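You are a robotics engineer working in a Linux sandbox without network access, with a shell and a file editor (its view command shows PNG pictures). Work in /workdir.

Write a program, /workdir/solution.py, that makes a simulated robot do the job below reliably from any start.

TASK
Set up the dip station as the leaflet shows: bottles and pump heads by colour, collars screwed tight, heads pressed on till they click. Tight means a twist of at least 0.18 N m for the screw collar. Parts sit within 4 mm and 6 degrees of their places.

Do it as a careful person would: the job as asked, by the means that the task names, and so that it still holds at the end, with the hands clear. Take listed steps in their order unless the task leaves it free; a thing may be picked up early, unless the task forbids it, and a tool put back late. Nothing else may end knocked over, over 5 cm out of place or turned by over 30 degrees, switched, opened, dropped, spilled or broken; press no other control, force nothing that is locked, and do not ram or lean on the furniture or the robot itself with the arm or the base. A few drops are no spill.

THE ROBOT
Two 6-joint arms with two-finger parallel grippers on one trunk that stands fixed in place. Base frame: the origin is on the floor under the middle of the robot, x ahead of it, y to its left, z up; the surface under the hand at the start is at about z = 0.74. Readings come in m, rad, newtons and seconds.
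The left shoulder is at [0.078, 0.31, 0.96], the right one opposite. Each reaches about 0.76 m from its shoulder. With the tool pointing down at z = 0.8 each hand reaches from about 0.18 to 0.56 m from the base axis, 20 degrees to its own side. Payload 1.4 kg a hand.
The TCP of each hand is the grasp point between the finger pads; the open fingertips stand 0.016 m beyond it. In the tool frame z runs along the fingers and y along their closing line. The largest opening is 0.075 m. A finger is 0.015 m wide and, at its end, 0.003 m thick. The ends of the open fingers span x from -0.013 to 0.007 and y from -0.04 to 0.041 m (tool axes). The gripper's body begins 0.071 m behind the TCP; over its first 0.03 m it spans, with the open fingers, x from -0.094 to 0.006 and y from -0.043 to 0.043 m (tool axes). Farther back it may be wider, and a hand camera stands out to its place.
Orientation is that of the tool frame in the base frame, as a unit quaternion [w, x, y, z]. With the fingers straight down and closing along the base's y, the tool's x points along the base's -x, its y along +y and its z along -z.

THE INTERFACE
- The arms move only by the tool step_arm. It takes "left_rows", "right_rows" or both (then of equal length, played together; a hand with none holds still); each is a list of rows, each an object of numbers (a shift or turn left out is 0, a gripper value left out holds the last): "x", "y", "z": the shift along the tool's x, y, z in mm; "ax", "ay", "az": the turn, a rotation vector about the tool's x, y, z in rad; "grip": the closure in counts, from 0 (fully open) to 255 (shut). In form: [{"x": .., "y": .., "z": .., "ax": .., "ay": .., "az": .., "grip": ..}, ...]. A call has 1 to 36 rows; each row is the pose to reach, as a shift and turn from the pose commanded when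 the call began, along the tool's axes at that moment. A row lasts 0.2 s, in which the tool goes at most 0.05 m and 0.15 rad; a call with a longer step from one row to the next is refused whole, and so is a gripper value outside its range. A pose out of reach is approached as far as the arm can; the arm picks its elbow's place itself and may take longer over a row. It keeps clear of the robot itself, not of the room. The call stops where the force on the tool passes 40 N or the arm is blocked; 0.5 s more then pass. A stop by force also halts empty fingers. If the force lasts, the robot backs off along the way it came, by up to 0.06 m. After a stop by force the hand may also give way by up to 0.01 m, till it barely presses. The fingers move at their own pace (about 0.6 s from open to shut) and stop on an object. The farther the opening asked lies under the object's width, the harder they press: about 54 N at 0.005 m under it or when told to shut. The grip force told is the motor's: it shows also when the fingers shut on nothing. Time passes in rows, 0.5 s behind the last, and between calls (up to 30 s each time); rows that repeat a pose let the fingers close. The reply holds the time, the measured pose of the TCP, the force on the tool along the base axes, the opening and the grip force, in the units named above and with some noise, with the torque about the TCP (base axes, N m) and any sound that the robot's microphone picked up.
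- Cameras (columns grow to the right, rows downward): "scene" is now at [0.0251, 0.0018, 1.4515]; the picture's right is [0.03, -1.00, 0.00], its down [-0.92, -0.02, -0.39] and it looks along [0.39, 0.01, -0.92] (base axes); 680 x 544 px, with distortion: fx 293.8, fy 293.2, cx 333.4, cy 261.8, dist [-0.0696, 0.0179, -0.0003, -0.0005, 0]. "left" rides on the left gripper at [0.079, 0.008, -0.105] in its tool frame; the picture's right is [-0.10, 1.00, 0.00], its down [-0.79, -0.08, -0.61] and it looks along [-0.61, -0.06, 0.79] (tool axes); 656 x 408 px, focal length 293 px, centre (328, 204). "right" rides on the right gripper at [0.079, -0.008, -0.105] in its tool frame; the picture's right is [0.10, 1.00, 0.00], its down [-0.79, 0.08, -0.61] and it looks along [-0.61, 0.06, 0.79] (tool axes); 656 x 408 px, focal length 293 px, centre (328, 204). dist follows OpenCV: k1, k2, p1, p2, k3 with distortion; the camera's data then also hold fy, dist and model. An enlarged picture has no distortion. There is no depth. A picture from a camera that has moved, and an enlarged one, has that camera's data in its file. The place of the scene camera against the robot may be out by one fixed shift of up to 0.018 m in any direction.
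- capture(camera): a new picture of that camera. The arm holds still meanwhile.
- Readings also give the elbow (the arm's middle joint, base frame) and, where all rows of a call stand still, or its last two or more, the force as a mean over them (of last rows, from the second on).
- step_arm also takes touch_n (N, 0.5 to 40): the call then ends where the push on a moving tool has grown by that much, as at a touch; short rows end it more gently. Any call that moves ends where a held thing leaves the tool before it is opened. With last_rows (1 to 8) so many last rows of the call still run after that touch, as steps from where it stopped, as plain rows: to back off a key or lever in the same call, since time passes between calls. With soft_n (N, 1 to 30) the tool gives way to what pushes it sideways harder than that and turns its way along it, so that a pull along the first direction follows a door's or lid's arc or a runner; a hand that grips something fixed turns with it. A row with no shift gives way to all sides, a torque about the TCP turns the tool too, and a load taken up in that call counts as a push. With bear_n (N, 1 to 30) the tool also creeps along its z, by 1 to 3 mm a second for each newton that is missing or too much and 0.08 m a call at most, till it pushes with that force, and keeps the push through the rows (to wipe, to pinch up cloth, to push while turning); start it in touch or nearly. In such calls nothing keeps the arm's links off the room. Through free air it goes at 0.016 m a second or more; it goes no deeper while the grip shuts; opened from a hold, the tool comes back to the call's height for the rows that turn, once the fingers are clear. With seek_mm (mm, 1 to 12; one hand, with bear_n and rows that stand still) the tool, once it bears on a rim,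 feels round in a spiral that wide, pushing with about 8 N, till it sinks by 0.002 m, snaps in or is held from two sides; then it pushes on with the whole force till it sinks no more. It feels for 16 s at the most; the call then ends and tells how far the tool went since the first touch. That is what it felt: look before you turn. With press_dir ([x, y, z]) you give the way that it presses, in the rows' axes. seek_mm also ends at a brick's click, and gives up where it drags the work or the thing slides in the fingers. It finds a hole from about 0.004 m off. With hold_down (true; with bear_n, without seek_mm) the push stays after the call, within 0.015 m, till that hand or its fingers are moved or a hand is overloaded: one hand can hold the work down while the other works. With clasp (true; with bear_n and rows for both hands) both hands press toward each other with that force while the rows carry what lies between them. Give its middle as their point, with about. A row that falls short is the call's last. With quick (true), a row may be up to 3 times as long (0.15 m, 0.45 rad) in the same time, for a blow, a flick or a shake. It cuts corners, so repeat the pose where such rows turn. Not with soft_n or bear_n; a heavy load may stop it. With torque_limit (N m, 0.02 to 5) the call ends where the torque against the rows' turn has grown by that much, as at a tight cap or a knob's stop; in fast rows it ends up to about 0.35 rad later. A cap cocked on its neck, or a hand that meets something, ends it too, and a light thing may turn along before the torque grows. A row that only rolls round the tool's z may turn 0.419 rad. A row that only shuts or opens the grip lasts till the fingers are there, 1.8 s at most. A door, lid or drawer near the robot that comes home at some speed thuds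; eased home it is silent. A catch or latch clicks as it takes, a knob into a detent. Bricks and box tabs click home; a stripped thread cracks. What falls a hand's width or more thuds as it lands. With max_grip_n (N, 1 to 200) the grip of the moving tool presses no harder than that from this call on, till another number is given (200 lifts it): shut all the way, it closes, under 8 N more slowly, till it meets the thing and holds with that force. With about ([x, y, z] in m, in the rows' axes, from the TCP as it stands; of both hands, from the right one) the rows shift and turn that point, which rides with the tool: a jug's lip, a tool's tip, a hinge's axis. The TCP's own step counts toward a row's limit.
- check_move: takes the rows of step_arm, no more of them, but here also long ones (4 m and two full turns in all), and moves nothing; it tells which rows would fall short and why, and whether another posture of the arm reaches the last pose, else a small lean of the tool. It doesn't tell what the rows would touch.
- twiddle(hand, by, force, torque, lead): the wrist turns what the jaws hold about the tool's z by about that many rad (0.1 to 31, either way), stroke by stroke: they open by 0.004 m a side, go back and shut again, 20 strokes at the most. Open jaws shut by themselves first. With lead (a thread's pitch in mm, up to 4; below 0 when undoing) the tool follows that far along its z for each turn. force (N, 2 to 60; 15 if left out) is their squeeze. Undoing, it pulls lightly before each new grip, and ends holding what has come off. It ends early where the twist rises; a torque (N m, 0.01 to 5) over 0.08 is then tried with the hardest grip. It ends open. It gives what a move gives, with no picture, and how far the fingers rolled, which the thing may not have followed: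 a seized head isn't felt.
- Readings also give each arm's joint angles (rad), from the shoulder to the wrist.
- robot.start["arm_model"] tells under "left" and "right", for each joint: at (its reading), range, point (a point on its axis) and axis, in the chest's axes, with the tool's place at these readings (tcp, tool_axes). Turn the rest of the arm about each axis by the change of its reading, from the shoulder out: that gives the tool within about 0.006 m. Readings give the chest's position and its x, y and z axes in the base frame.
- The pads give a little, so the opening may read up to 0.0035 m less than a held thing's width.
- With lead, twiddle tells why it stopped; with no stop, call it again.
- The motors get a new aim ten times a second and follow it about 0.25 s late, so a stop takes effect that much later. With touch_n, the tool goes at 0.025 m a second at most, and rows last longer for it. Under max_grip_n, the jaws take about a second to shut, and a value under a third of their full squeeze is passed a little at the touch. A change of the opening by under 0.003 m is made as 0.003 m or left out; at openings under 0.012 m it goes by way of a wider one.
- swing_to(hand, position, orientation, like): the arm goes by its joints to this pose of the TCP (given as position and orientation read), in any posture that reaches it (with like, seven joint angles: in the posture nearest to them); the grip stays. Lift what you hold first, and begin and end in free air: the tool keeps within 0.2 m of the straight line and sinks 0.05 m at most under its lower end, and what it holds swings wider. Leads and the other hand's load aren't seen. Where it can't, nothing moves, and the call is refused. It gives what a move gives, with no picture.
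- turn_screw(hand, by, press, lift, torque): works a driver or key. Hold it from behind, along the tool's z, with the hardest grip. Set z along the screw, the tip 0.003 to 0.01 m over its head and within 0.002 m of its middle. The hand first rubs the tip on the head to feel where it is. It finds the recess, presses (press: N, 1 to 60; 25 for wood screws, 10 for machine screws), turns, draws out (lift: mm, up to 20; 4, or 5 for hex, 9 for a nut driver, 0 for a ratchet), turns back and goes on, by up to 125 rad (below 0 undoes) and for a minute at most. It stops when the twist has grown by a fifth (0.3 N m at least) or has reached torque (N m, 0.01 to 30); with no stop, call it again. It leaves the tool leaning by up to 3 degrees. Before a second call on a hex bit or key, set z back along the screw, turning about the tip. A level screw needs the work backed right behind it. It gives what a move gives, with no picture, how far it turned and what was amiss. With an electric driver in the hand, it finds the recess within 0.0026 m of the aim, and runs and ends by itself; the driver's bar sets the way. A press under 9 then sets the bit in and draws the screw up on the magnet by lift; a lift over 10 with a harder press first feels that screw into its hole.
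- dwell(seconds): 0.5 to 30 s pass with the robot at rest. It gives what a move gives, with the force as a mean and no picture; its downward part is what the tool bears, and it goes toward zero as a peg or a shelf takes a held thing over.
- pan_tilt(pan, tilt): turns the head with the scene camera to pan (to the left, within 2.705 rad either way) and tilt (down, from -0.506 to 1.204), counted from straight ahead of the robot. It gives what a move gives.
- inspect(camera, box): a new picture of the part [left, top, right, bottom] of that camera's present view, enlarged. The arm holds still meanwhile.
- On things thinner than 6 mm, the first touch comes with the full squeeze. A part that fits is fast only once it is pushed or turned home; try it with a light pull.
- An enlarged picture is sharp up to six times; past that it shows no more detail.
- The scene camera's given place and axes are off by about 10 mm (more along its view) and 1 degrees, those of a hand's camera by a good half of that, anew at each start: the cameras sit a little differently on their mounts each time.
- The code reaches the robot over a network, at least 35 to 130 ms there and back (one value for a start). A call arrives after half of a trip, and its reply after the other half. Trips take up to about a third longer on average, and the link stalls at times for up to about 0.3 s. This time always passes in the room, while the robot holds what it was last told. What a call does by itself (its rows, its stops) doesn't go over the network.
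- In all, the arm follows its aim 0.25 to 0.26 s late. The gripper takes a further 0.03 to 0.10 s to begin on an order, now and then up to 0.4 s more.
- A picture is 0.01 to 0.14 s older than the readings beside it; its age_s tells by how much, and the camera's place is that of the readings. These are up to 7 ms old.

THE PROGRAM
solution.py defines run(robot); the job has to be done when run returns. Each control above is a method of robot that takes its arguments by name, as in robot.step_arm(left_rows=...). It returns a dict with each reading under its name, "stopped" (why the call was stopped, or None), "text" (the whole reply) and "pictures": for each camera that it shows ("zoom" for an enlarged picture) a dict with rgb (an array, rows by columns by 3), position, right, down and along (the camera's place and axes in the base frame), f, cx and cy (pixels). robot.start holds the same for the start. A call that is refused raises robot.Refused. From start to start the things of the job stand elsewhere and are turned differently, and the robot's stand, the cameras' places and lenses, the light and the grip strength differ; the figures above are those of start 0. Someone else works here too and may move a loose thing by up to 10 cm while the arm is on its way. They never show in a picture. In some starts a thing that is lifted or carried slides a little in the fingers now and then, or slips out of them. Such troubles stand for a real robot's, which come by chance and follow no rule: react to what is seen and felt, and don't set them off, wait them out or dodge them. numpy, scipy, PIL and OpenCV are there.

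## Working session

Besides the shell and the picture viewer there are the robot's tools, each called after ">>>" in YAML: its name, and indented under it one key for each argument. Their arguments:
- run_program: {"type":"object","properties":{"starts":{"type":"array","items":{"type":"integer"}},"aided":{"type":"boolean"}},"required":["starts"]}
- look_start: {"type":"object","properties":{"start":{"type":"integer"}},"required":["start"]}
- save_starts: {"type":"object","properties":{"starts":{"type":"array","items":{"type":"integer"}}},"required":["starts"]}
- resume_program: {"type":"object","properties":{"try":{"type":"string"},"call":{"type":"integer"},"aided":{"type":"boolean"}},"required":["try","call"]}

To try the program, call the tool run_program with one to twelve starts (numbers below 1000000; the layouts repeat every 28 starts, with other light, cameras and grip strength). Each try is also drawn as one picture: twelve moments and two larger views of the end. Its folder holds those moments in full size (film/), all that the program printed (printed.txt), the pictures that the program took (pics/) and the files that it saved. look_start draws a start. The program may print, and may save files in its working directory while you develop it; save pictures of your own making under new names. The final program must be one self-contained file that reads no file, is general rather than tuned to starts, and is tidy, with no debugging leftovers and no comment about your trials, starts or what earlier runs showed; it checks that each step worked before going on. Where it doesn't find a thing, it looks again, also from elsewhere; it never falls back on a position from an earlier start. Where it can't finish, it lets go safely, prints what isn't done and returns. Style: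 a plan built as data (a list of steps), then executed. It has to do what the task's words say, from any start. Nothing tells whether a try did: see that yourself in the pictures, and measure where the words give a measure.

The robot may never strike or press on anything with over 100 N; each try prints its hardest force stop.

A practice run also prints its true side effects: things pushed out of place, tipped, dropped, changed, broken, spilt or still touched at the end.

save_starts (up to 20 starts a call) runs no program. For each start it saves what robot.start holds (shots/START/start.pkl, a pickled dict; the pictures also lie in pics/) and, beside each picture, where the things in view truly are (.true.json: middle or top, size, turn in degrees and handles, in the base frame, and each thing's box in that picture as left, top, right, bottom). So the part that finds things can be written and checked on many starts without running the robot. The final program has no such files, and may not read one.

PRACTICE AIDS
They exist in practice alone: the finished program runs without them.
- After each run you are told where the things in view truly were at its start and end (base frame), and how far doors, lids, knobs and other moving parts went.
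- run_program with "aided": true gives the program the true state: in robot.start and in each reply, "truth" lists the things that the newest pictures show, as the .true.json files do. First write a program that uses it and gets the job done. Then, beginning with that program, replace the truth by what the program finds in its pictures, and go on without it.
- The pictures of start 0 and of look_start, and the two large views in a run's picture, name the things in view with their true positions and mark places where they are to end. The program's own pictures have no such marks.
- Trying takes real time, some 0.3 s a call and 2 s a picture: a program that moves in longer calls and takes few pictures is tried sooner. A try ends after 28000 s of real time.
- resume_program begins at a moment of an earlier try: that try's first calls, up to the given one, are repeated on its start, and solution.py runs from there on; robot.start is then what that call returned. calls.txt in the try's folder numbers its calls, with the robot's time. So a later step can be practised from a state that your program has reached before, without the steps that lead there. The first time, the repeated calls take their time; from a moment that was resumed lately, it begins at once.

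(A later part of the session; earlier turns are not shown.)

>>> run_program:
  starts: [36,37,38,39,40,41,56,58,59,61]
  aided: true

```text
start 36: the program ran to its end; ended at 1203 s after 719 calls; force stops 0; side effects: none; picture: runs/048_start36/film.png
truly, at the start (base frame, m): drip pan middle [0.412, 0.22, 0.752], turned -83.0 degrees; red dip bottle middle [0.686, 0.201, 0.801], turned -87.0 degrees; pump middle [0.628, -0.24, 0.826], turned -90.0 degrees; yellow dip bottle middle [0.535, 0.243, 0.801], turned -69.0 degrees; pump middle [0.628, -0.3, 0.826], turned -90.0 degrees; green dip bottle middle [0.584, 0.395, 0.801], turned -70.0 degrees; pump middle [0.628, -0.36, 0.826], turned -90.0 degrees; screw collar middle [0.516, -0.211, 0.749], turned -64.0 degrees; red pump head middle [0.367, -0.214, 0.752], turned -147.0 degrees; screw collar middle [0.538, -0.275, 0.749], turned -88.0 degrees; yellow pump head middle [0.467, -0.4, 0.752], turned 169.0 degrees; screw collar middle [0.555, -0.394, 0.749], turned -90.0 degrees; green pump head middle [0.445, -0.068, 0.752], turned -151.0 degrees
truly, at the end (base frame, m): drip pan middle [0.54, 0.0, 0.758], turned -90.0 degrees; red dip bottle middle [0.608, 0.085, 0.807], turned -90.0 degrees; pump middle [0.608, 0.085, 0.834], turned 132.0 degrees; yellow dip bottle middle [0.608, 0.0, 0.807], turned -90.0 degrees; pump middle [0.608, 0.0, 0.834], turned -83.0 degrees; green dip bottle middle [0.608, -0.085, 0.807], turned -90.0 degrees; pump middle [0.607, -0.084, 0.834], turned -80.0 degrees; screw collar middle [0.608, 0.0, 0.871], turned -63.0 degrees; red pump head middle [0.591, 0.085, 0.912], turned -90.0 degrees; screw collar middle [0.608, -0.085, 0.871],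 turned -71.0 degrees; yellow pump head middle [0.592, 0.0, 0.912], turned -91.0 degrees; screw collar middle [0.608, 0.085, 0.871], turned -17.0 degrees; green pump head middle [0.591, -0.084, 0.912], turned -90.0 degrees; leaflet middle [0.843, 0.333, 0.873], turned -92.0 degrees
put the drip pan into its recess: the pan slipped out of the fingers
put a pump into the left bottle: the pump slipped out of the fingers
screw a collar onto the right bottle: the collar slipped out of the fingers
left: 0

start 37: the program ran to its end; ended at 3842 s after 1726 calls; force stops 53, the hardest at 78 N; side effects: none; picture: runs/048_start37/film.png
truly, at the start (base frame, m): drip pan middle [0.354, 0.173, 0.752], turned -53.0 degrees; red dip bottle middle [0.654, 0.244, 0.801], turned -97.0 degrees; pump middle [0.628, -0.24, 0.826], turned -90.0 degrees; yellow dip bottle middle [0.555, 0.226, 0.801], turned -95.0 degrees; pump middle [0.628, -0.3, 0.826], turned -90.0 degrees; green dip bottle middle [0.478, 0.392, 0.801], turned -93.0 degrees; pump middle [0.628, -0.36, 0.826], turned -90.0 degrees; screw collar middle [0.55, -0.21, 0.749], turned -69.0 degrees; red pump head middle [0.379, -0.275, 0.752], turned 165.0 degrees; screw collar middle [0.487, -0.268, 0.749], turned -110.0 degrees; yellow pump head middle [0.385, -0.371, 0.752], turned 166.0 degrees; screw collar middle [0.529, -0.39, 0.749], turned -117.0 degrees; green pump head middle [0.368, -0.087, 0.752], turned -158.0 degrees
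truly, at the end (base frame, m): drip pan middle [0.54, 0.0, 0.758], turned 90.0 degrees; red dip bottle middle [0.608, 0.084, 0.807], turned -90.0 degrees; pump middle [0.61, 0.085, 0.834], turned -60.0 degrees; yellow dip bottle middle [0.608, 0.0, 0.807], turned -90.0 degrees; pump middle [0.608, 0.0, 0.834], turned -126.0 degrees; green dip bottle middle [0.608, -0.085, 0.807], turned -90.0 degrees; pump middle [0.608, -0.085, 0.834], turned -138.0 degrees; screw collar middle [0.608, 0.0, 0.871], turned -8.0 degrees; red pump head middle [0.379, -0.275, 0.752], turned 165.0 degrees; screw collar middle [0.537, -0.063, 0.768], turned -148.0 degrees; yellow pump head middle [0.385, -0.371, 0.752], turned 166.0 degrees; screw collar middle [0.608, -0.085, 0.871], turned -118.0 degrees; green pump head middle [0.373, -0.093, 0.752], turned -144.0 degrees; leaflet middle [0.808, 0.234, 0.873], turned -87.0 degrees
put the drip pan into its recess: the pan doesn't go in
put the drip pan into its recess: the pan doesn't go in
the right hand was stopped on its way: stopped in row 3 (right hand): the force on the tool passed its limit at 50 N (the readings are from after the stop); the commanded pose is now the measured one
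put the drip pan into its recess: the pan slipped out of the fingers
put a pump into the middle bottle: the pump slipped out of the fingers
put a pump into the right bottle: the pump slipped out of the fingers
put a pump into the middle bottle: the pump slipped out of the fingers
screw a collar onto the left bottle: the collar slipped out of the fingers
screw a collar onto the middle bottle: the collar isn't where it was
screw a collar onto the left bottle: the collar can't be found
screw a collar onto the left bottle: the collar can't be found
screw a collar onto the left bottle: the collar can't be found
screw a collar onto the left bottle: the collar can't be found
screw a collar onto the left bottle: the collar can't be found
screw a collar onto the left bottle: the collar can't be found
left: 5

start 38: the program ran to its end; ended at 1697 s after 980 calls; force stops 0; side effects: none; picture: runs/048_start38/film.png
truly, at the start (base frame, m): drip pan middle [0.373, 0.218, 0.752], turned -81.0 degrees; red dip bottle middle [0.559, 0.298, 0.801], turned -63.0 degrees; pump middle [0.628, -0.24, 0.826], turned -90.0 degrees; yellow dip bottle middle [0.558, 0.22, 0.801], turned -109.0 degrees; pump middle [0.628, -0.3, 0.826], turned -90.0 degrees; green dip bottle middle [0.562, 0.388, 0.801], turned -51.0 degrees; pump middle [0.628, -0.36, 0.826], turned -90.0 degrees; screw collar middle [0.561, -0.197, 0.749], turned -98.0 degrees; red pump head middle [0.354, -0.232, 0.752], turned 154.0 degrees; screw collar middle [0.495, -0.24, 0.749], turned -83.0 degrees; yellow pump head middle [0.433, -0.397, 0.752], turned -158.0 degrees; screw collar middle [0.565, -0.381, 0.749], turned -83.0 degrees; green pump head middle [0.37, -0.076, 0.752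], turned 161.0 degrees
truly, at the end (base frame, m): drip pan middle [0.54, -0.001, 0.758], turned -90.0 degrees; red dip bottle middle [0.608, 0.085, 0.807], turned 90.0 degrees; pump middle [0.607, 0.085, 0.834], turned -66.0 degrees; yellow dip bottle middle [0.608, 0.0, 0.807], turned -90.0 degrees; pump middle [0.607, 0.001, 0.834], turned -64.0 degrees; green dip bottle middle [0.608, -0.085, 0.807], turned -90.0 degrees; pump middle [0.608, -0.084, 0.834], turned 100.0 degrees; screw collar middle [0.608, 0.085, 0.871], turned -52.0 degrees; red pump head middle [0.591, 0.085, 0.913], turned -90.0 degrees; screw collar middle [0.608, 0.0, 0.871], turned -74.0 degrees; yellow pump head middle [0.591, 0.001, 0.912], turned -90.0 degrees; screw collar middle [0.608, -0.085, 0.871], turned -54.0 degrees; green pump head middle [0.592, -0.084, 0.912], turned -90.0 degrees; leaflet middle [0.818, 0.313, 0.873], turned -76.0 degrees
put the drip pan into its recess: the pan slipped out of the fingers
put the middle bottle into its pocket: the yellow bottle slipped out of the fingers
put the left bottle into its pocket: the red bottle slipped out of the fingers
put the middle bottle into its pocket: the fingers met something at the yellow bottle
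put a pump into the right bottle: the pump slipped out of the fingers
screw a collar onto the middle bottle: the collar slipped out of the fingers
press the head onto the middle pump: the yellow head slipped out of the fingers
press the head onto the left pump: the red head slipped out of the fingers
press the head onto the right pump: the green head slipped out of the fingers
press the head onto the middle pump: the yellow head slipped out of the fingers
left: 0

start 39: the program ran to its end; ended at 1452 s after 917 calls; force stops 0; side effects: none; picture: runs/048_start39/film.png
truly, at the start (base frame, m): drip pan middle [0.38, 0.155, 0.752], turned -111.0 degrees; red dip bottle middle [0.549, 0.307, 0.801], turned -85.0 degrees; pump middle [0.628, -0.24, 0.826], turned -90.0 degrees; yellow dip bottle middle [0.52, 0.197, 0.801], turned -68.0 degrees; pump middle [0.628, -0.3, 0.826], turned -90.0 degrees; green dip bottle middle [0.528, 0.406, 0.801], turned -94.0 degrees; pump middle [0.628, -0.36, 0.826], turned -90.0 degrees; screw collar middle [0.564, -0.197, 0.749], turned -89.0 degrees; red pump head middle [0.329, -0.153, 0.752], turned -157.0 degrees; screw collar middle [0.522, -0.27, 0.749], turned -61.0 degrees; yellow pump head middle [0.423, -0.325, 0.752], turned -150.0 degrees; screw collar middle [0.564, -0.337, 0.749], turned -123.0 degrees; green pump head middle [0.393, -0.118, 0.752], turned 163.0 degrees
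truly, at the end (base frame, m): drip pan middle [0.541, 0.0, 0.758], turned -90.0 degrees; red dip bottle middle [0.608, 0.085, 0.807], turned -90.0 degrees; pump middle [0.609, 0.085, 0.834], turned -43.0 degrees; yellow dip bottle middle [0.608, 0.0, 0.807], turned -90.0 degrees; pump middle [0.608, -0.001, 0.834], turned -177.0 degrees; green dip bottle middle [0.608, -0.085, 0.807], turned 90.0 degrees; pump middle [0.609, -0.084, 0.834], turned -50.0 degrees; screw collar middle [0.608, -0.085, 0.871], turned -70.0 degrees; red pump head middle [0.592, 0.085, 0.913], turned -90.0 degrees; screw collar middle [0.608, 0.0, 0.871], turned -18.0 degrees; yellow pump head middle [0.592, -0.001, 0.912], turned -88.0 degrees; screw collar middle [0.608, 0.085, 0.871], turned -93.0 degrees; green pump head middle [0.592, -0.084, 0.912], turned -90.0 degrees; leaflet middle [0.792, 0.294, 0.873], turned -75.0 degrees
put the right bottle into its pocket: the green bottle slipped out of the fingers
put a pump into the middle bottle: the pump slipped out of the fingers
press the head onto the left pump: the red head slipped out of the fingers
press the head onto the left pump: the red head doesn't click on
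left: 0

start 40: the program ran to its end; ended at 2527 s after 1556 calls; force stops 0; side effects: none; picture: runs/048_start40/film.png
truly, at the start (base frame, m): drip pan middle [0.344, 0.112, 0.752], turned -91.0 degrees; red dip bottle middle [0.638, 0.336, 0.801], turned -51.0 degrees; pump middle [0.628, -0.24, 0.826], turned -90.0 degrees; yellow dip bottle middle [0.561, 0.243, 0.801], turned -113.0 degrees; pump middle [0.628, -0.3, 0.826], turned -90.0 degrees; green dip bottle middle [0.464, 0.388, 0.801], turned -109.0 degrees; pump middle [0.628, -0.36, 0.826], turned -90.0 degrees; screw collar middle [0.568, -0.208, 0.749], turned -113.0 degrees; red pump head middle [0.363, -0.163, 0.752], turned -177.0 degrees; screw collar middle [0.492, -0.256, 0.749], turned -78.0 degrees; yellow pump head middle [0.331, -0.291, 0.752], turned 166.0 degrees; screw collar middle [0.495, -0.33, 0.749], turned -87.0 degrees; green pump head middle [0.427, -0.072, 0.752], turned 169.0 degrees
truly, at the end (base frame, m): drip pan middle [0.539, 0.0, 0.758], turned -90.0 degrees; red dip bottle middle [0.608, 0.085, 0.807], turned 180.0 degrees; pump middle [0.607, 0.085, 0.834], turned 165.0 degrees; yellow dip bottle middle [0.609, 0.0, 0.807], turned -90.0 degrees; pump middle [0.609, 0.0, 0.834], turned -145.0 degrees; green dip bottle middle [0.608, -0.085, 0.807], turned 180.0 degrees; pump middle [0.608, -0.084, 0.834], turned 65.0 degrees; screw collar middle [0.609, 0.0, 0.871], turned -94.0 degrees; red pump head middle [0.591, 0.085, 0.912], turned -91.0 degrees; screw collar middle [0.608, -0.085, 0.871], turned -18.0 degrees; yellow pump head middle [0.592, -0.002, 0.912], turned -81.0 degrees; screw collar middle [0.608, 0.085, 0.871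], turned -23.0 degrees; green pump head middle [0.591, -0.084, 0.912], turned -90.0 degrees
put the drip pan into its recess: the pan isn't where it was
put the drip pan into its recess: the pan slipped out of the fingers
put the drip pan into its recess: no grasp takes the pan
put the left bottle into its pocket: the red bottle slipped out of the fingers
put the right bottle into its pocket: the green bottle slipped out of the fingers
put a pump into the left bottle: the pump slipped out of the fingers
put a pump into the middle bottle: the pump slipped out of the fingers
put a pump into the right bottle: the pump slipped out of the fingers
put a pump into the middle bottle: the pump can't be brought to its place
put a pump into the middle bottle: the pump can't be brought to its place
put a pump into the middle bottle: the pump slipped out of the fingers
press the head onto the left pump: the red head slipped out of the fingers
left: 0

start 41: the program ran to its end; ended at 1309 s after 775 calls; force stops 0; side effects: none; picture: runs/048_start41/film.png
truly, at the start (base frame, m): drip pan middle [0.356, 0.122, 0.752], turned -89.0 degrees; red dip bottle middle [0.56, 0.301, 0.801], turned -75.0 degrees; pump middle [0.628, -0.24, 0.826], turned -90.0 degrees; yellow dip bottle middle [0.526, 0.2, 0.801], turned -102.0 degrees; pump middle [0.628, -0.3, 0.826], turned -90.0 degrees; green dip bottle middle [0.53, 0.391, 0.801], turned -41.0 degrees; pump middle [0.628, -0.36, 0.826], turned -90.0 degrees; screw collar middle [0.505, -0.184, 0.749], turned -93.0 degrees; red pump head middle [0.353, -0.21, 0.752], turned 154.0 degrees; screw collar middle [0.561, -0.274, 0.749], turned -81.0 degrees; yellow pump head middle [0.518, -0.444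, 0.752], turned -149.0 degrees; screw collar middle [0.512, -0.351, 0.749], turned -72.0 degrees; green pump head middle [0.437, -0.119, 0.752], turned -178.0 degrees
truly, at the end (base frame, m): drip pan middle [0.54, 0.0, 0.758], turned -90.0 degrees; red dip bottle middle [0.608, 0.085, 0.807], turned -90.0 degrees; pump middle [0.609, 0.085, 0.834], turned -38.0 degrees; yellow dip bottle middle [0.608, 0.0, 0.807], turned 90.0 degrees; pump middle [0.607, 0.0, 0.834], turned -59.0 degrees; green dip bottle middle [0.608, -0.085, 0.807], turned 0.0 degrees; pump middle [0.608, -0.085, 0.834], turned 45.0 degrees; screw collar middle [0.608, 0.085, 0.871], turned -65.0 degrees; red pump head middle [0.592, 0.085, 0.912], turned -88.0 degrees; screw collar middle [0.608, 0.0, 0.871], turned -45.0 degrees; yellow pump head middle [0.591, 0.001, 0.912], turned -91.0 degrees; screw collar middle [0.608, -0.085, 0.871], turned 2.0 degrees; green pump head middle [0.592, -0.085, 0.912], turned -90.0 degrees; leaflet middle [0.776, 0.281, 0.873], turned -93.0 degrees
put the middle bottle into its pocket: the yellow bottle slipped out of the fingers
put the left bottle into its pocket: the left hand was stopped on its way: stopped in row 6 (left hand): the held thing left the tool; the commanded pose is now the measured one
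put a pump into the right bottle: the pump slipped out of the fingers
screw a collar onto the right bottle: the collar slipped out of the fingers
left: 0

start 56: the program ran to its end; ended at 1403 s after 858 calls; force stops 0; side effects: none; picture: runs/048_start56/film.png
truly, at the start (base frame, m): drip pan middle [0.38, 0.172, 0.752], turned -61.0 degrees; red dip bottle middle [0.68, 0.226, 0.801], turned -93.0 degrees; pump middle [0.628, -0.24, 0.826], turned -90.0 degrees; yellow dip bottle middle [0.525, 0.213, 0.801], turned -97.0 degrees; pump middle [0.628, -0.3, 0.826], turned -90.0 degrees; green dip bottle middle [0.627, 0.407, 0.801], turned -46.0 degrees; pump middle [0.628, -0.36, 0.826], turned -90.0 degrees; screw collar middle [0.56, -0.216, 0.749], turned -94.0 degrees; red pump head middle [0.343, -0.15, 0.752], turned 172.0 degrees; screw collar middle [0.484, -0.251, 0.749], turned -95.0 degrees; yellow pump head middle [0.335, -0.29, 0.752], turned -168.0 degrees; screw collar middle [0.56, -0.371, 0.749], turned -85.0 degrees; green pump head middle [0.42, -0.017, 0.752], turned -151.0 degrees
truly, at the end (base frame, m): drip pan middle [0.54, 0.0, 0.758], turned -90.0 degrees; red dip bottle middle [0.609, 0.085, 0.807], turned -90.0 degrees; pump middle [0.608, 0.086, 0.834], turned -151.0 degrees; yellow dip bottle middle [0.608, 0.0, 0.807], turned -90.0 degrees; pump middle [0.607, 0.0, 0.834], turned -56.0 degrees; green dip bottle middle [0.608, -0.085, 0.807], turned -90.0 degrees; pump middle [0.607, -0.086, 0.834], turned 52.0 degrees; screw collar middle [0.608, 0.0, 0.871], turned -48.0 degrees; red pump head middle [0.592, 0.086, 0.912], turned -90.0 degrees; screw collar middle [0.609, 0.085, 0.871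], turned -48.0 degrees; yellow pump head middle [0.591, 0.0, 0.912], turned -91.0 degrees; screw collar middle [0.608, -0.085, 0.871], turned -54.0 degrees; green pump head middle [0.591, -0.086, 0.912], turned -90.0 degrees; leaflet middle [0.848, 0.251, 0.873], turned -87.0 degrees
put the drip pan into its recess: the pan slid in the fingers
put a pump into the left bottle: the pump slipped out of the fingers
put a pump into the right bottle: the pump slipped out of the fingers
screw a collar onto the middle bottle: a collar doesn't go over its pump
press the head onto the middle pump: the yellow head slipped out of the fingers
press the head onto the left pump: the red head slipped out of the fingers
left: 0

start 58: the program ran to its end; ended at 1165 s after 703 calls; force stops 0; side effects: none; picture: runs/048_start58/film.png
truly, at the start (base frame, m): drip pan middle [0.362, 0.149, 0.752], turned -72.0 degrees; red dip bottle middle [0.533, 0.301, 0.801], turned -105.0 degrees; pump middle [0.628, -0.24, 0.826], turned -90.0 degrees; yellow dip bottle middle [0.571, 0.2, 0.801], turned -102.0 degrees; pump middle [0.628, -0.3, 0.826], turned -90.0 degrees; green dip bottle middle [0.46, 0.419, 0.801], turned -87.0 degrees; pump middle [0.628, -0.36, 0.826], turned -90.0 degrees; screw collar middle [0.431, -0.076, 0.749], turned -68.0 degrees; red pump head middle [0.352, -0.194, 0.752], turned 152.0 degrees; screw collar middle [0.554, -0.251, 0.749], turned -76.0 degrees; yellow pump head middle [0.433, -0.328, 0.752], turned 175.0 degrees; screw collar middle [0.53, -0.329, 0.749], turned -89.0 degrees; green pump head middle [0.417, -0.175, 0.752], turned -176.0 degrees
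truly, at the end (base frame, m): drip pan middle [0.54, 0.0, 0.758], turned -90.0 degrees; red dip bottle middle [0.608, 0.085, 0.807], turned -90.0 degrees; pump middle [0.607, 0.085, 0.834], turned -53.0 degrees; yellow dip bottle middle [0.608, 0.0, 0.807], turned -90.0 degrees; pump middle [0.608, 0.0, 0.834], turned -64.0 degrees; green dip bottle middle [0.609, -0.085, 0.807], turned -90.0 degrees; pump middle [0.609, -0.084, 0.834], turned -73.0 degrees; screw collar middle [0.608, 0.085, 0.871], turned -28.0 degrees; red pump head middle [0.591, 0.085, 0.912], turned -90.0 degrees; screw collar middle [0.609, -0.085, 0.871], turned 107.0 degrees; yellow pump head middle [0.591, 0.0, 0.912], turned -90.0 degrees; screw collar middle [0.608, 0.0, 0.871], turned -57.0 degrees; green pump head middle [0.592, -0.084, 0.912], turned -90.0 degrees; leaflet middle [0.763, 0.174, 0.873], turned -89.0 degrees
put a pump into the left bottle: the pump slipped out of the fingers
screw a collar onto the right bottle: the collar slipped out of the fingers
left: 0

start 59: the program ran to its end; ended at 1226 s after 761 calls; force stops 0; side effects: none; picture: runs/048_start59/film.png
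truly, at the start (base frame, m): drip pan middle [0.405, 0.263, 0.752], turned -78.0 degrees; red dip bottle middle [0.645, 0.315, 0.801], turned -88.0 degrees; pump middle [0.628, -0.24, 0.826], turned -90.0 degrees; yellow dip bottle middle [0.535, 0.241, 0.801], turned -68.0 degrees; pump middle [0.628, -0.3, 0.826], turned -90.0 degrees; green dip bottle middle [0.499, 0.411, 0.801], turned -95.0 degrees; pump middle [0.628, -0.36, 0.826], turned -90.0 degrees; screw collar middle [0.525, -0.2, 0.749], turned -119.0 degrees; red pump head middle [0.329, -0.181, 0.752], turned 167.0 degrees; screw collar middle [0.495, -0.274, 0.749], turned -79.0 degrees; yellow pump head middle [0.441, -0.348, 0.752], turned -146.0 degrees; screw collar middle [0.539, -0.37, 0.749], turned -53.0 degrees; green pump head middle [0.342, -0.038, 0.752], turned -168.0 degrees
truly, at the end (base frame, m): drip pan middle [0.539, 0.0, 0.758], turned -90.0 degrees; red dip bottle middle [0.608, 0.085, 0.807], turned -90.0 degrees; pump middle [0.607, 0.085, 0.834], turned -77.0 degrees; yellow dip bottle middle [0.609, -0.001, 0.807], turned -90.0 degrees; pump middle [0.609, -0.001, 0.834], turned 134.0 degrees; green dip bottle middle [0.608, -0.085, 0.807], turned -90.0 degrees; pump middle [0.608, -0.084, 0.834], turned -60.0 degrees; screw collar middle [0.608, -0.085, 0.871], turned -124.0 degrees; red pump head middle [0.591, 0.085, 0.912], turned -91.0 degrees; screw collar middle [0.608, 0.085, 0.871], turned -15.0 degrees; yellow pump head middle [0.592, -0.001, 0.913], turned -90.0 degrees; screw collar middle [0.609, -0.001, 0.871], turned -10.0 degrees; green pump head middle [0.591, -0.084, 0.912], turned -90.0 degrees
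put a pump into the middle bottle: the pump slipped out of the fingers
screw a collar onto the right bottle: the collar slipped out of the fingers
press the head onto the left pump: the red head slipped out of the fingers
left: 0

start 61: the program ran to its end; ended at 888 s after 449 calls; force stops 0; side effects: none; picture: runs/048_start61/film.png
truly, at the start (base frame, m): drip pan middle [0.381, 0.24, 0.752], turned -94.0 degrees; red dip bottle middle [0.556, 0.313, 0.801], turned -92.0 degrees; pump middle [0.628, -0.24, 0.826], turned -90.0 degrees; yellow dip bottle middle [0.538, 0.24, 0.801], turned -106.0 degrees; pump middle [0.628, -0.3, 0.826], turned -90.0 degrees; green dip bottle middle [0.471, 0.397, 0.801], turned -76.0 degrees; pump middle [0.628, -0.36, 0.826], turned -90.0 degrees; screw collar middle [0.508, -0.179, 0.749], turned -108.0 degrees; red pump head middle [0.356, -0.151, 0.752], turned 165.0 degrees; screw collar middle [0.562, -0.272, 0.749], turned -104.0 degrees; yellow pump head middle [0.345, -0.252, 0.752], turned -156.0 degrees; screw collar middle [0.561, -0.377, 0.749], turned -77.0 degrees; green pump head middle [0.442, -0.04, 0.752], turned -141.0 degrees
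truly, at the end (base frame, m): drip pan middle [0.541, -0.001, 0.758], turned -90.0 degrees; red dip bottle middle [0.608, 0.085, 0.807], turned -89.0 degrees; pump middle [0.608, 0.084, 0.834], turned -62.0 degrees; yellow dip bottle middle [0.609, 0.0, 0.807], turned -90.0 degrees; pump middle [0.61, 0.001, 0.834], turned -60.0 degrees; green dip bottle middle [0.608, -0.085, 0.807], turned -90.0 degrees; pump middle [0.609, -0.084, 0.834], turned -73.0 degrees; screw collar middle [0.608, 0.085, 0.871], turned -84.0 degrees; red pump head middle [0.356, -0.151, 0.752], turned 165.0 degrees; screw collar middle [0.608, -0.085, 0.871], turned -89.0 degrees; yellow pump head middle [0.345, -0.252, 0.752], turned -156.0 degrees; screw collar middle [0.62, -0.171, 0.758], turned -152.0 degrees; green pump head middle [0.442, -0.04, 0.752], turned -141.0 degrees; leaflet middle [0.745, 0.317, 0.873], turned -84.0 degrees
put the drip pan into its recess: the pan slipped out of the fingers
screw a collar onto the middle bottle: the collar slipped out of the fingers
screw a collar onto the middle bottle: no grasp takes the collar
screw a collar onto the middle bottle: no grasp takes the collar
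screw a collar onto the middle bottle: no grasp takes the collar
screw a collar onto the middle bottle: no grasp takes the collar
screw a collar onto the middle bottle: no grasp takes the collar
screw a collar onto the middle bottle: no grasp takes the collar
left: 5
```

```bash
cd /workdir; grep -v "stops so far" runs/048_start37/log.txt | grep "STEP\|TRACK\|IDENT\|RESCUE\|RELEASE\|HOP\|TROUBLE\|DROP\|passed its limit\|blocked\|not in" | cut -c1-190 | head -60; grep -c "passed its limit" runs/048_start37/log.txt
```

```text
[0 0s] STEP 0 check the left camera
[6 4s] STEP 1 check the right camera
[12 9s] STEP 2 find the parts
[32 53s] STEP 3 put the drip pan into its recess
[32 53s] HOP pan left lean 0 False [360.  60. 740.] tilt 0>0
[57 87s] HOP pan left lean 10 False [440. 240. 740.] tilt 0>0
[80 120s] HOP pan right lean 50 True [541.1  -2.4 745.9] tilt 0>0
[114 176s]   not in [-0.2  6.2  5.9  1.2 -0.2  0.4]
[133 204s]   not in [-0.2  5.3  5.3  1.9  0.1  0.3]
[150 227s]   not in [ 0.   4.4  5.1  1.4 -0.2  0.2]
[173 268s]   not in [-0.1 11.9 -1.9  6.6 -0.9  0.4]
[194 302s]   not in [-1.2 -0.7 -3.4 -0.1 -0.2 -0.3]
[195 306s] TROUBLE the pan doesn't go in
[199 310s] RELEASE pan [350.4  81.  741.2] tilt 1 lean 52
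[212 326s] STEP 3 put the drip pan into its recess
[212 326s] TRACK red bottle [655.7 243.  765. ]
[220 337s] IDENTIFIED red bottle 1 of 121 0.85 717 c0.21 True tilt 0 [ 46.1 244.6   0.6] err [0.  0.5 0.6] yaw -0.4 tilt 0
[220 337s] TRACK green bottle [478.3 391.6 765. ]
[228 378s] IDENTIFIED green bottle 27 of 121 0.89 788 c0.35 True tilt 0 [-130.6  392.3    0.5] err [-0.7  0.2  0.5] yaw 0.4 tilt 0
[228 378s] HOP pan right lean 40 True [542.3  -2.2 745.7] tilt 0>0
[268 466s]   not in [-1.9 -0.6  9.6  0.2 -0.8 -0.3]
[300 520s]   not in [-0.8  0.7  5.8  0.8 -2.6 -0.7]
[335 571s]   not in [-0.4 -0.2  5.8 -2.  -2.1 -1.2]
[368 619s]   not in [ 0.1 -4.5  6.  -2.5 -2.1 -0.1]
[403 676s]   not in [ 0.1 -0.4  6.  -1.8 -1.9  0.3]
[404 679s] TROUBLE the pan doesn't go in
[408 683s] RELEASE pan [345.5  62.9 741.4] tilt 1 lean 44
[411 686s] TROUBLE in recovery the right hand was stopped on its way: stopped in row 3 (right hand): the force on the tool passed its limit at 50 N (the readings are from after the stop); th
[415 690s] RELEASE pan [345.6  62.8 740. ] tilt 0 lean 44
[426 708s] STEP 3 put the drip pan into its recess
[426 708s] HOP pan right lean 40 True [542.4  -2.3 745.7] tilt 0>0
[442 732s] TROUBLE the pan slipped out of the fingers
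[447 738s] STEP 3 put the drip pan into its recess
[447 738s] TRACK pan [509.5  -0.9 765. ]
[455 750s] IDENTIFIED pan 45 of 122 0.82 622 c0.58 True tilt 0 [-136.6    4.3    0.1] err [-0.7 -0.7  0.1] yaw 0.3 tilt 0
[455 750s] HOP pan right lean 50 True [542.3  -2.3 745.7] tilt 0>0
[491 828s]   not in [-1.9  0.6  3.4 -1.   0.  -0.6]
[513 875s]   not in [  1.8   6.4  10.7   6.1 -12.4  -0.7]
[538 915s]   not in [-0.4  7.1  5.1  2.2 -2.5 -0.3]
[563 950s]   not in [-2.4  2.5  9.4  0.4  0.5  0.1]
[591 993s] STEP 4 put the middle bottle into its pocket
[591 993s] TRACK red bottle [655.8 243.  765. ]
[600 1006s] IDENTIFIED red bottle 1 of 121 0.83 715 c0.22 True tilt 0 [ 45.6 245.3   0.8] err [-0.5  1.2  0.8] yaw -0.3 tilt 0
[600 1006s] HOP yellow bottle left lean 60 True [610.1  -2.3 745.5] tilt 0>0
[638 1100s] STEP 5 put the left bottle into its pocket
[638 1100s] HOP red bottle left lean 50 True [610.   82.7 745.4] tilt 0>0
[673 1151s] STEP 6 put the right bottle into its pocket
[673 1151s] HOP green bottle left lean 70 True [610.3 -87.2 745.5] tilt 0>0
[709 1216s] STEP 7 put a pump into the left bottle
[709 1216s] HOP pump right lean 80 True [610.5  82.4 758. ] tilt 0>0
[740 1270s] STEP 8 put a pump into the middle bottle
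[740 1270s] HOP pump right lean 70 True [609.6  -1.6 758.1] tilt 0>0
[755 1299s] DROP pump 25 31 [514.4  -1.2 887.2]
[757 1302s] TROUBLE the pump slipped out of the fingers
[762 1308s] STEP 9 put a pump into the right bottle
[762 1308s] TRACK pump [563.3  -2.2 765. ]
[770 1319s] TRACK pump [458.  20. 755.]
[778 1341s] IDENTIFIED pump 53 of 120 0.81 409 c0.71 False tilt 104 [-68.   -9.3  41.3] err [-0.6  0.2  0.8] yaw -2.4 tilt 104
[778 1341s] HOP pump right lean 60 True [610.5 -87.4 758. ] tilt 0>0
[791 1392s] DROP pump 23 30 [499.9 -88.5 885.4]
54
```

```bash
cd /workdir && awk '/STEP 13/{f=1} f' runs/048_start40/log.txt | grep -v "look " | cut -c1-190 | head -50
```

```text
[1296 2078s] STEP 13 press the head onto the middle pump
[1296 2078s] HOP yellow head right lean 10 False [440.   0. 740.] tilt 0>0
[1300 2094s]   confirm yellow head True 0.94 100 w0.92 m0.96  moved [ 0.  0. -0.  0. -0. -0.] err [-0.5 -0.6 -0.3] yaw -0.3 tilt 0
[1305 2101s]   confirm yellow head True 0.91 121 w0.88 m0.94  moved [-0. -0. -0.  0. -0. -0.] err [-0.5 -0.6 -0.3] yaw -0.3 tilt 0
[1308 2106s]   gripped 28.5 [ 0.4  0.1 -0.7 -0.  -0.3 -0.2] [ 0.9 -0.6  4.8]
[1311 2108s]   confirm yellow head True 0.86 108 w0.78 m0.96  moved [ 0.1 -0.2 -0.4 -0.6 -0.3  2.6] err [-0.4 -1.3 -0.2] yaw -0.9 tilt 0
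[1314 2116s]   confirm yellow head True 0.68 188 w0.63 m0.98  moved [-0.5 -0.1  0.3 -0.2  0.7  0.6] err [1.2 1.2 0.6] yaw 0.1 tilt 1
[1316 2122s]    robot: right stopped in row 9 (right hand): TOUCH 
[1316 2122s]   lowered [ 1.  -1.7  0.5 -0.1 -0.3 -0.1] [1.4 0.8 2.1]
[1321 2126s]   confirm yellow head True 0.92 232 w0.90 m0.97  moved [ 1.7 -1.6 -0.  -0.   0.   0.2] err [-1.2 -0.  -0.3] yaw 0.1 tilt 0
[1321 2126s] HOP yellow head right lean 50 True [618.2  -1.8 908.2] tilt 0>0
[1325 2133s]   confirm yellow head True 0.91 86 w0.89 m0.93  moved [ 0.1 -0.1 -0.   0.   0.  -0.1] err [-1.1 -0.1 -0.4] yaw 0.1 tilt 0
[1331 2141s]   confirm yellow head True 0.61 76 w0.74 m0.85  moved [ 0.1 -0.1 -0.1 -0.   0.  -0.1] err [-1.  -0.2 -0.4] yaw -0.0 tilt 0
[1334 2146s]   gripped 28.5 [-0.9 -0.2  0.4  0.  -0.  -0. ] [-0.   0.1  1. ]
[1337 2148s]   confirm yellow head True 0.67 76 w0.74 m0.86 WIDE 0.79 92 w0.79 m0.87 moved [-0.4 -0.3 -0.1 -0.7  0.6  4.1] err [-0.8 -0.5 -0.9] yaw 0.1 tilt 1
[1340 2153s]   confirm yellow head True 0.61 153 w0.83 m0.88  moved [-0.2 -0.4  0.5  0.8 -1.1 -0. ] err [-0.6 -0.5  0.6] yaw 0.2 tilt 2
[1340 2153s]   line up [ 0.8  1.4  9.6  1.1 -0.7  0.2]
[1345 2160s]   confirm yellow head True 0.63 158 w0.82 m0.88  moved [ 0.2 -0.1 -0.   0.2 -0.1 -0. ] err [-0.2  0.  -0.2] yaw 0.3 tilt 1
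[1345 2160s]   line up [ 1.1  0.6  1.7 -0.1 -0.3  0.3]
[1346 2163s]    robot: right stopped in row 8 (right hand): TOUCH 
[1346 2163s]   lowered [ 1.6  1.1  7.2  0.1 -0.7  0.1] [-2.  -0.8  1.7]
[1348 2163s]   confirm yellow head True 0.62 154 w0.84 m0.87  moved [-0.1 -0.2 -0.   0.1 -0.1  0. ] err [-0.3 -0.2 -0.2] yaw 0.2 tilt 1
[1348 2163s] ON [ 0.8  0.7 -2.1  0.1 -0.8  0.2]
[1349 2166s]   press [-1.6 -1.2  6. ]
[1350 2167s]   press [-3.1 -1.7 10.6]
[1351 2169s]   press [-3.6 -2.  15.1]
[1352 2170s]    robot: right  ['heard: snap']
[1352 2170s]   press [-3.  -1.4 17.7]
[1355 2172s]   confirm yellow head True 0.63 159 w0.87 m0.87  moved [ 0.  -0.2  0.   0.   0.1 -0. ] err [-0.2 -0.2  0.4] yaw 0.5 tilt 0
[1360 2178s]   confirm yellow head True 0.82 193 w0.79 m0.94  moved [-0.3  0.   0.   0.5  0.5 -0.2] err [-0.4 -0.3  0.3] yaw 0.3 tilt 0
[1360 2178s] HEAD [ -0.5   0.4 -10.    0.5   0.5  -0.7]
[1360 2178s] STEP 14 press the head onto the left pump
[1360 2178s] HOP red head left lean 50 True [616.4  83.4 908.4] tilt 0>0
[1364 2188s]   confirm red head True 0.91 86 w0.85 m0.91  moved [-0. -0.  0.  0. -0. -0.] err [-0.6 -1.2 -0.4] yaw 0.3 tilt 0
[1369 2194s]   confirm red head True 0.81 85 w0.75 m0.82  moved [ 0. -0. -0.  0. -0.  0.] err [-0.6 -1.2 -0.4] yaw 0.4 tilt 0
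[1372 2199s]   gripped 28.799999999999997 [-1.  -0.4 -0.4 -0.1  0.2 -0.3] [-0.6  0.8  1.2]
[1375 2201s]   confirm red head True 0.82 89 w0.73 m0.88  moved [ 0.1  0.8  0.5  1.1  0.  -1.3] err [-0.5 -2.2  0.3] yaw 0.5 tilt 1
[1376 2205s] DROP red head 12 34 [433.  -65.8 854. ]
[1377 2206s]    robot: left  ['heard: thud']
[1378 2208s] TROUBLE the red head slipped out of the fingers
[1383 2214s] STEP 15 press the head onto the right pump
[1383 2214s] TRACK red head [443.2 -31.4 765. ]
[1387 2222s]   found green head 0.97 57 w0.91 m0.98 g0.94 s1.00 [-190.   -98.9    0.2    0.1   -0.1 -108.7] err [-0.8 -0.4 -0.3] yaw -0.7 tilt 0 0.4s
[1393 2231s] IDENTIFIED red head 12 of 60 0.87 252 c0.63 True tilt 85 [-174.6   -5.9   13.1] err [-1.9 -0.1  0.6] yaw 59.2 tilt 84
[1393 2231s] HOP green head right lean 0 False [ 440. -180.  740.] tilt 0>0
[1397 2262s]   confirm green head True 0.94 102 w0.92 m0.98  moved [-0.1  0.   0.   0.  -0.   0. ] err [-1.1 -0.3 -0.3] yaw -0.9 tilt 0
[1403 2270s]   confirm green head True 0.90 123 w0.84 m0.98  moved [-0.1  0.1 -0.  -0.  -0.  -0. ] err [-1.2 -0.2 -0.4] yaw -0.9 tilt 0
[1405 2274s]   gripped 28.5 [-0.2 -0.  -0.6 -0.1 -0.2 -0. ] [-1.1 -1.1  2.3]
[1408 2275s]   confirm green head True 0.90 113 w0.84 m0.97  moved [-0.1  0.2  0.8 -0.2 -0.1 -0.4] err [-1.4  0.2 -0.5] yaw -0.3 tilt 1
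[1411 2283s]   confirm green head True 0.67 179 w0.59 m0.97  moved [ 0.   0.1 -0.   0.2  0.1  0.2] err [-0.8 -0.6 -0. ] yaw 0.2 tilt 1
```

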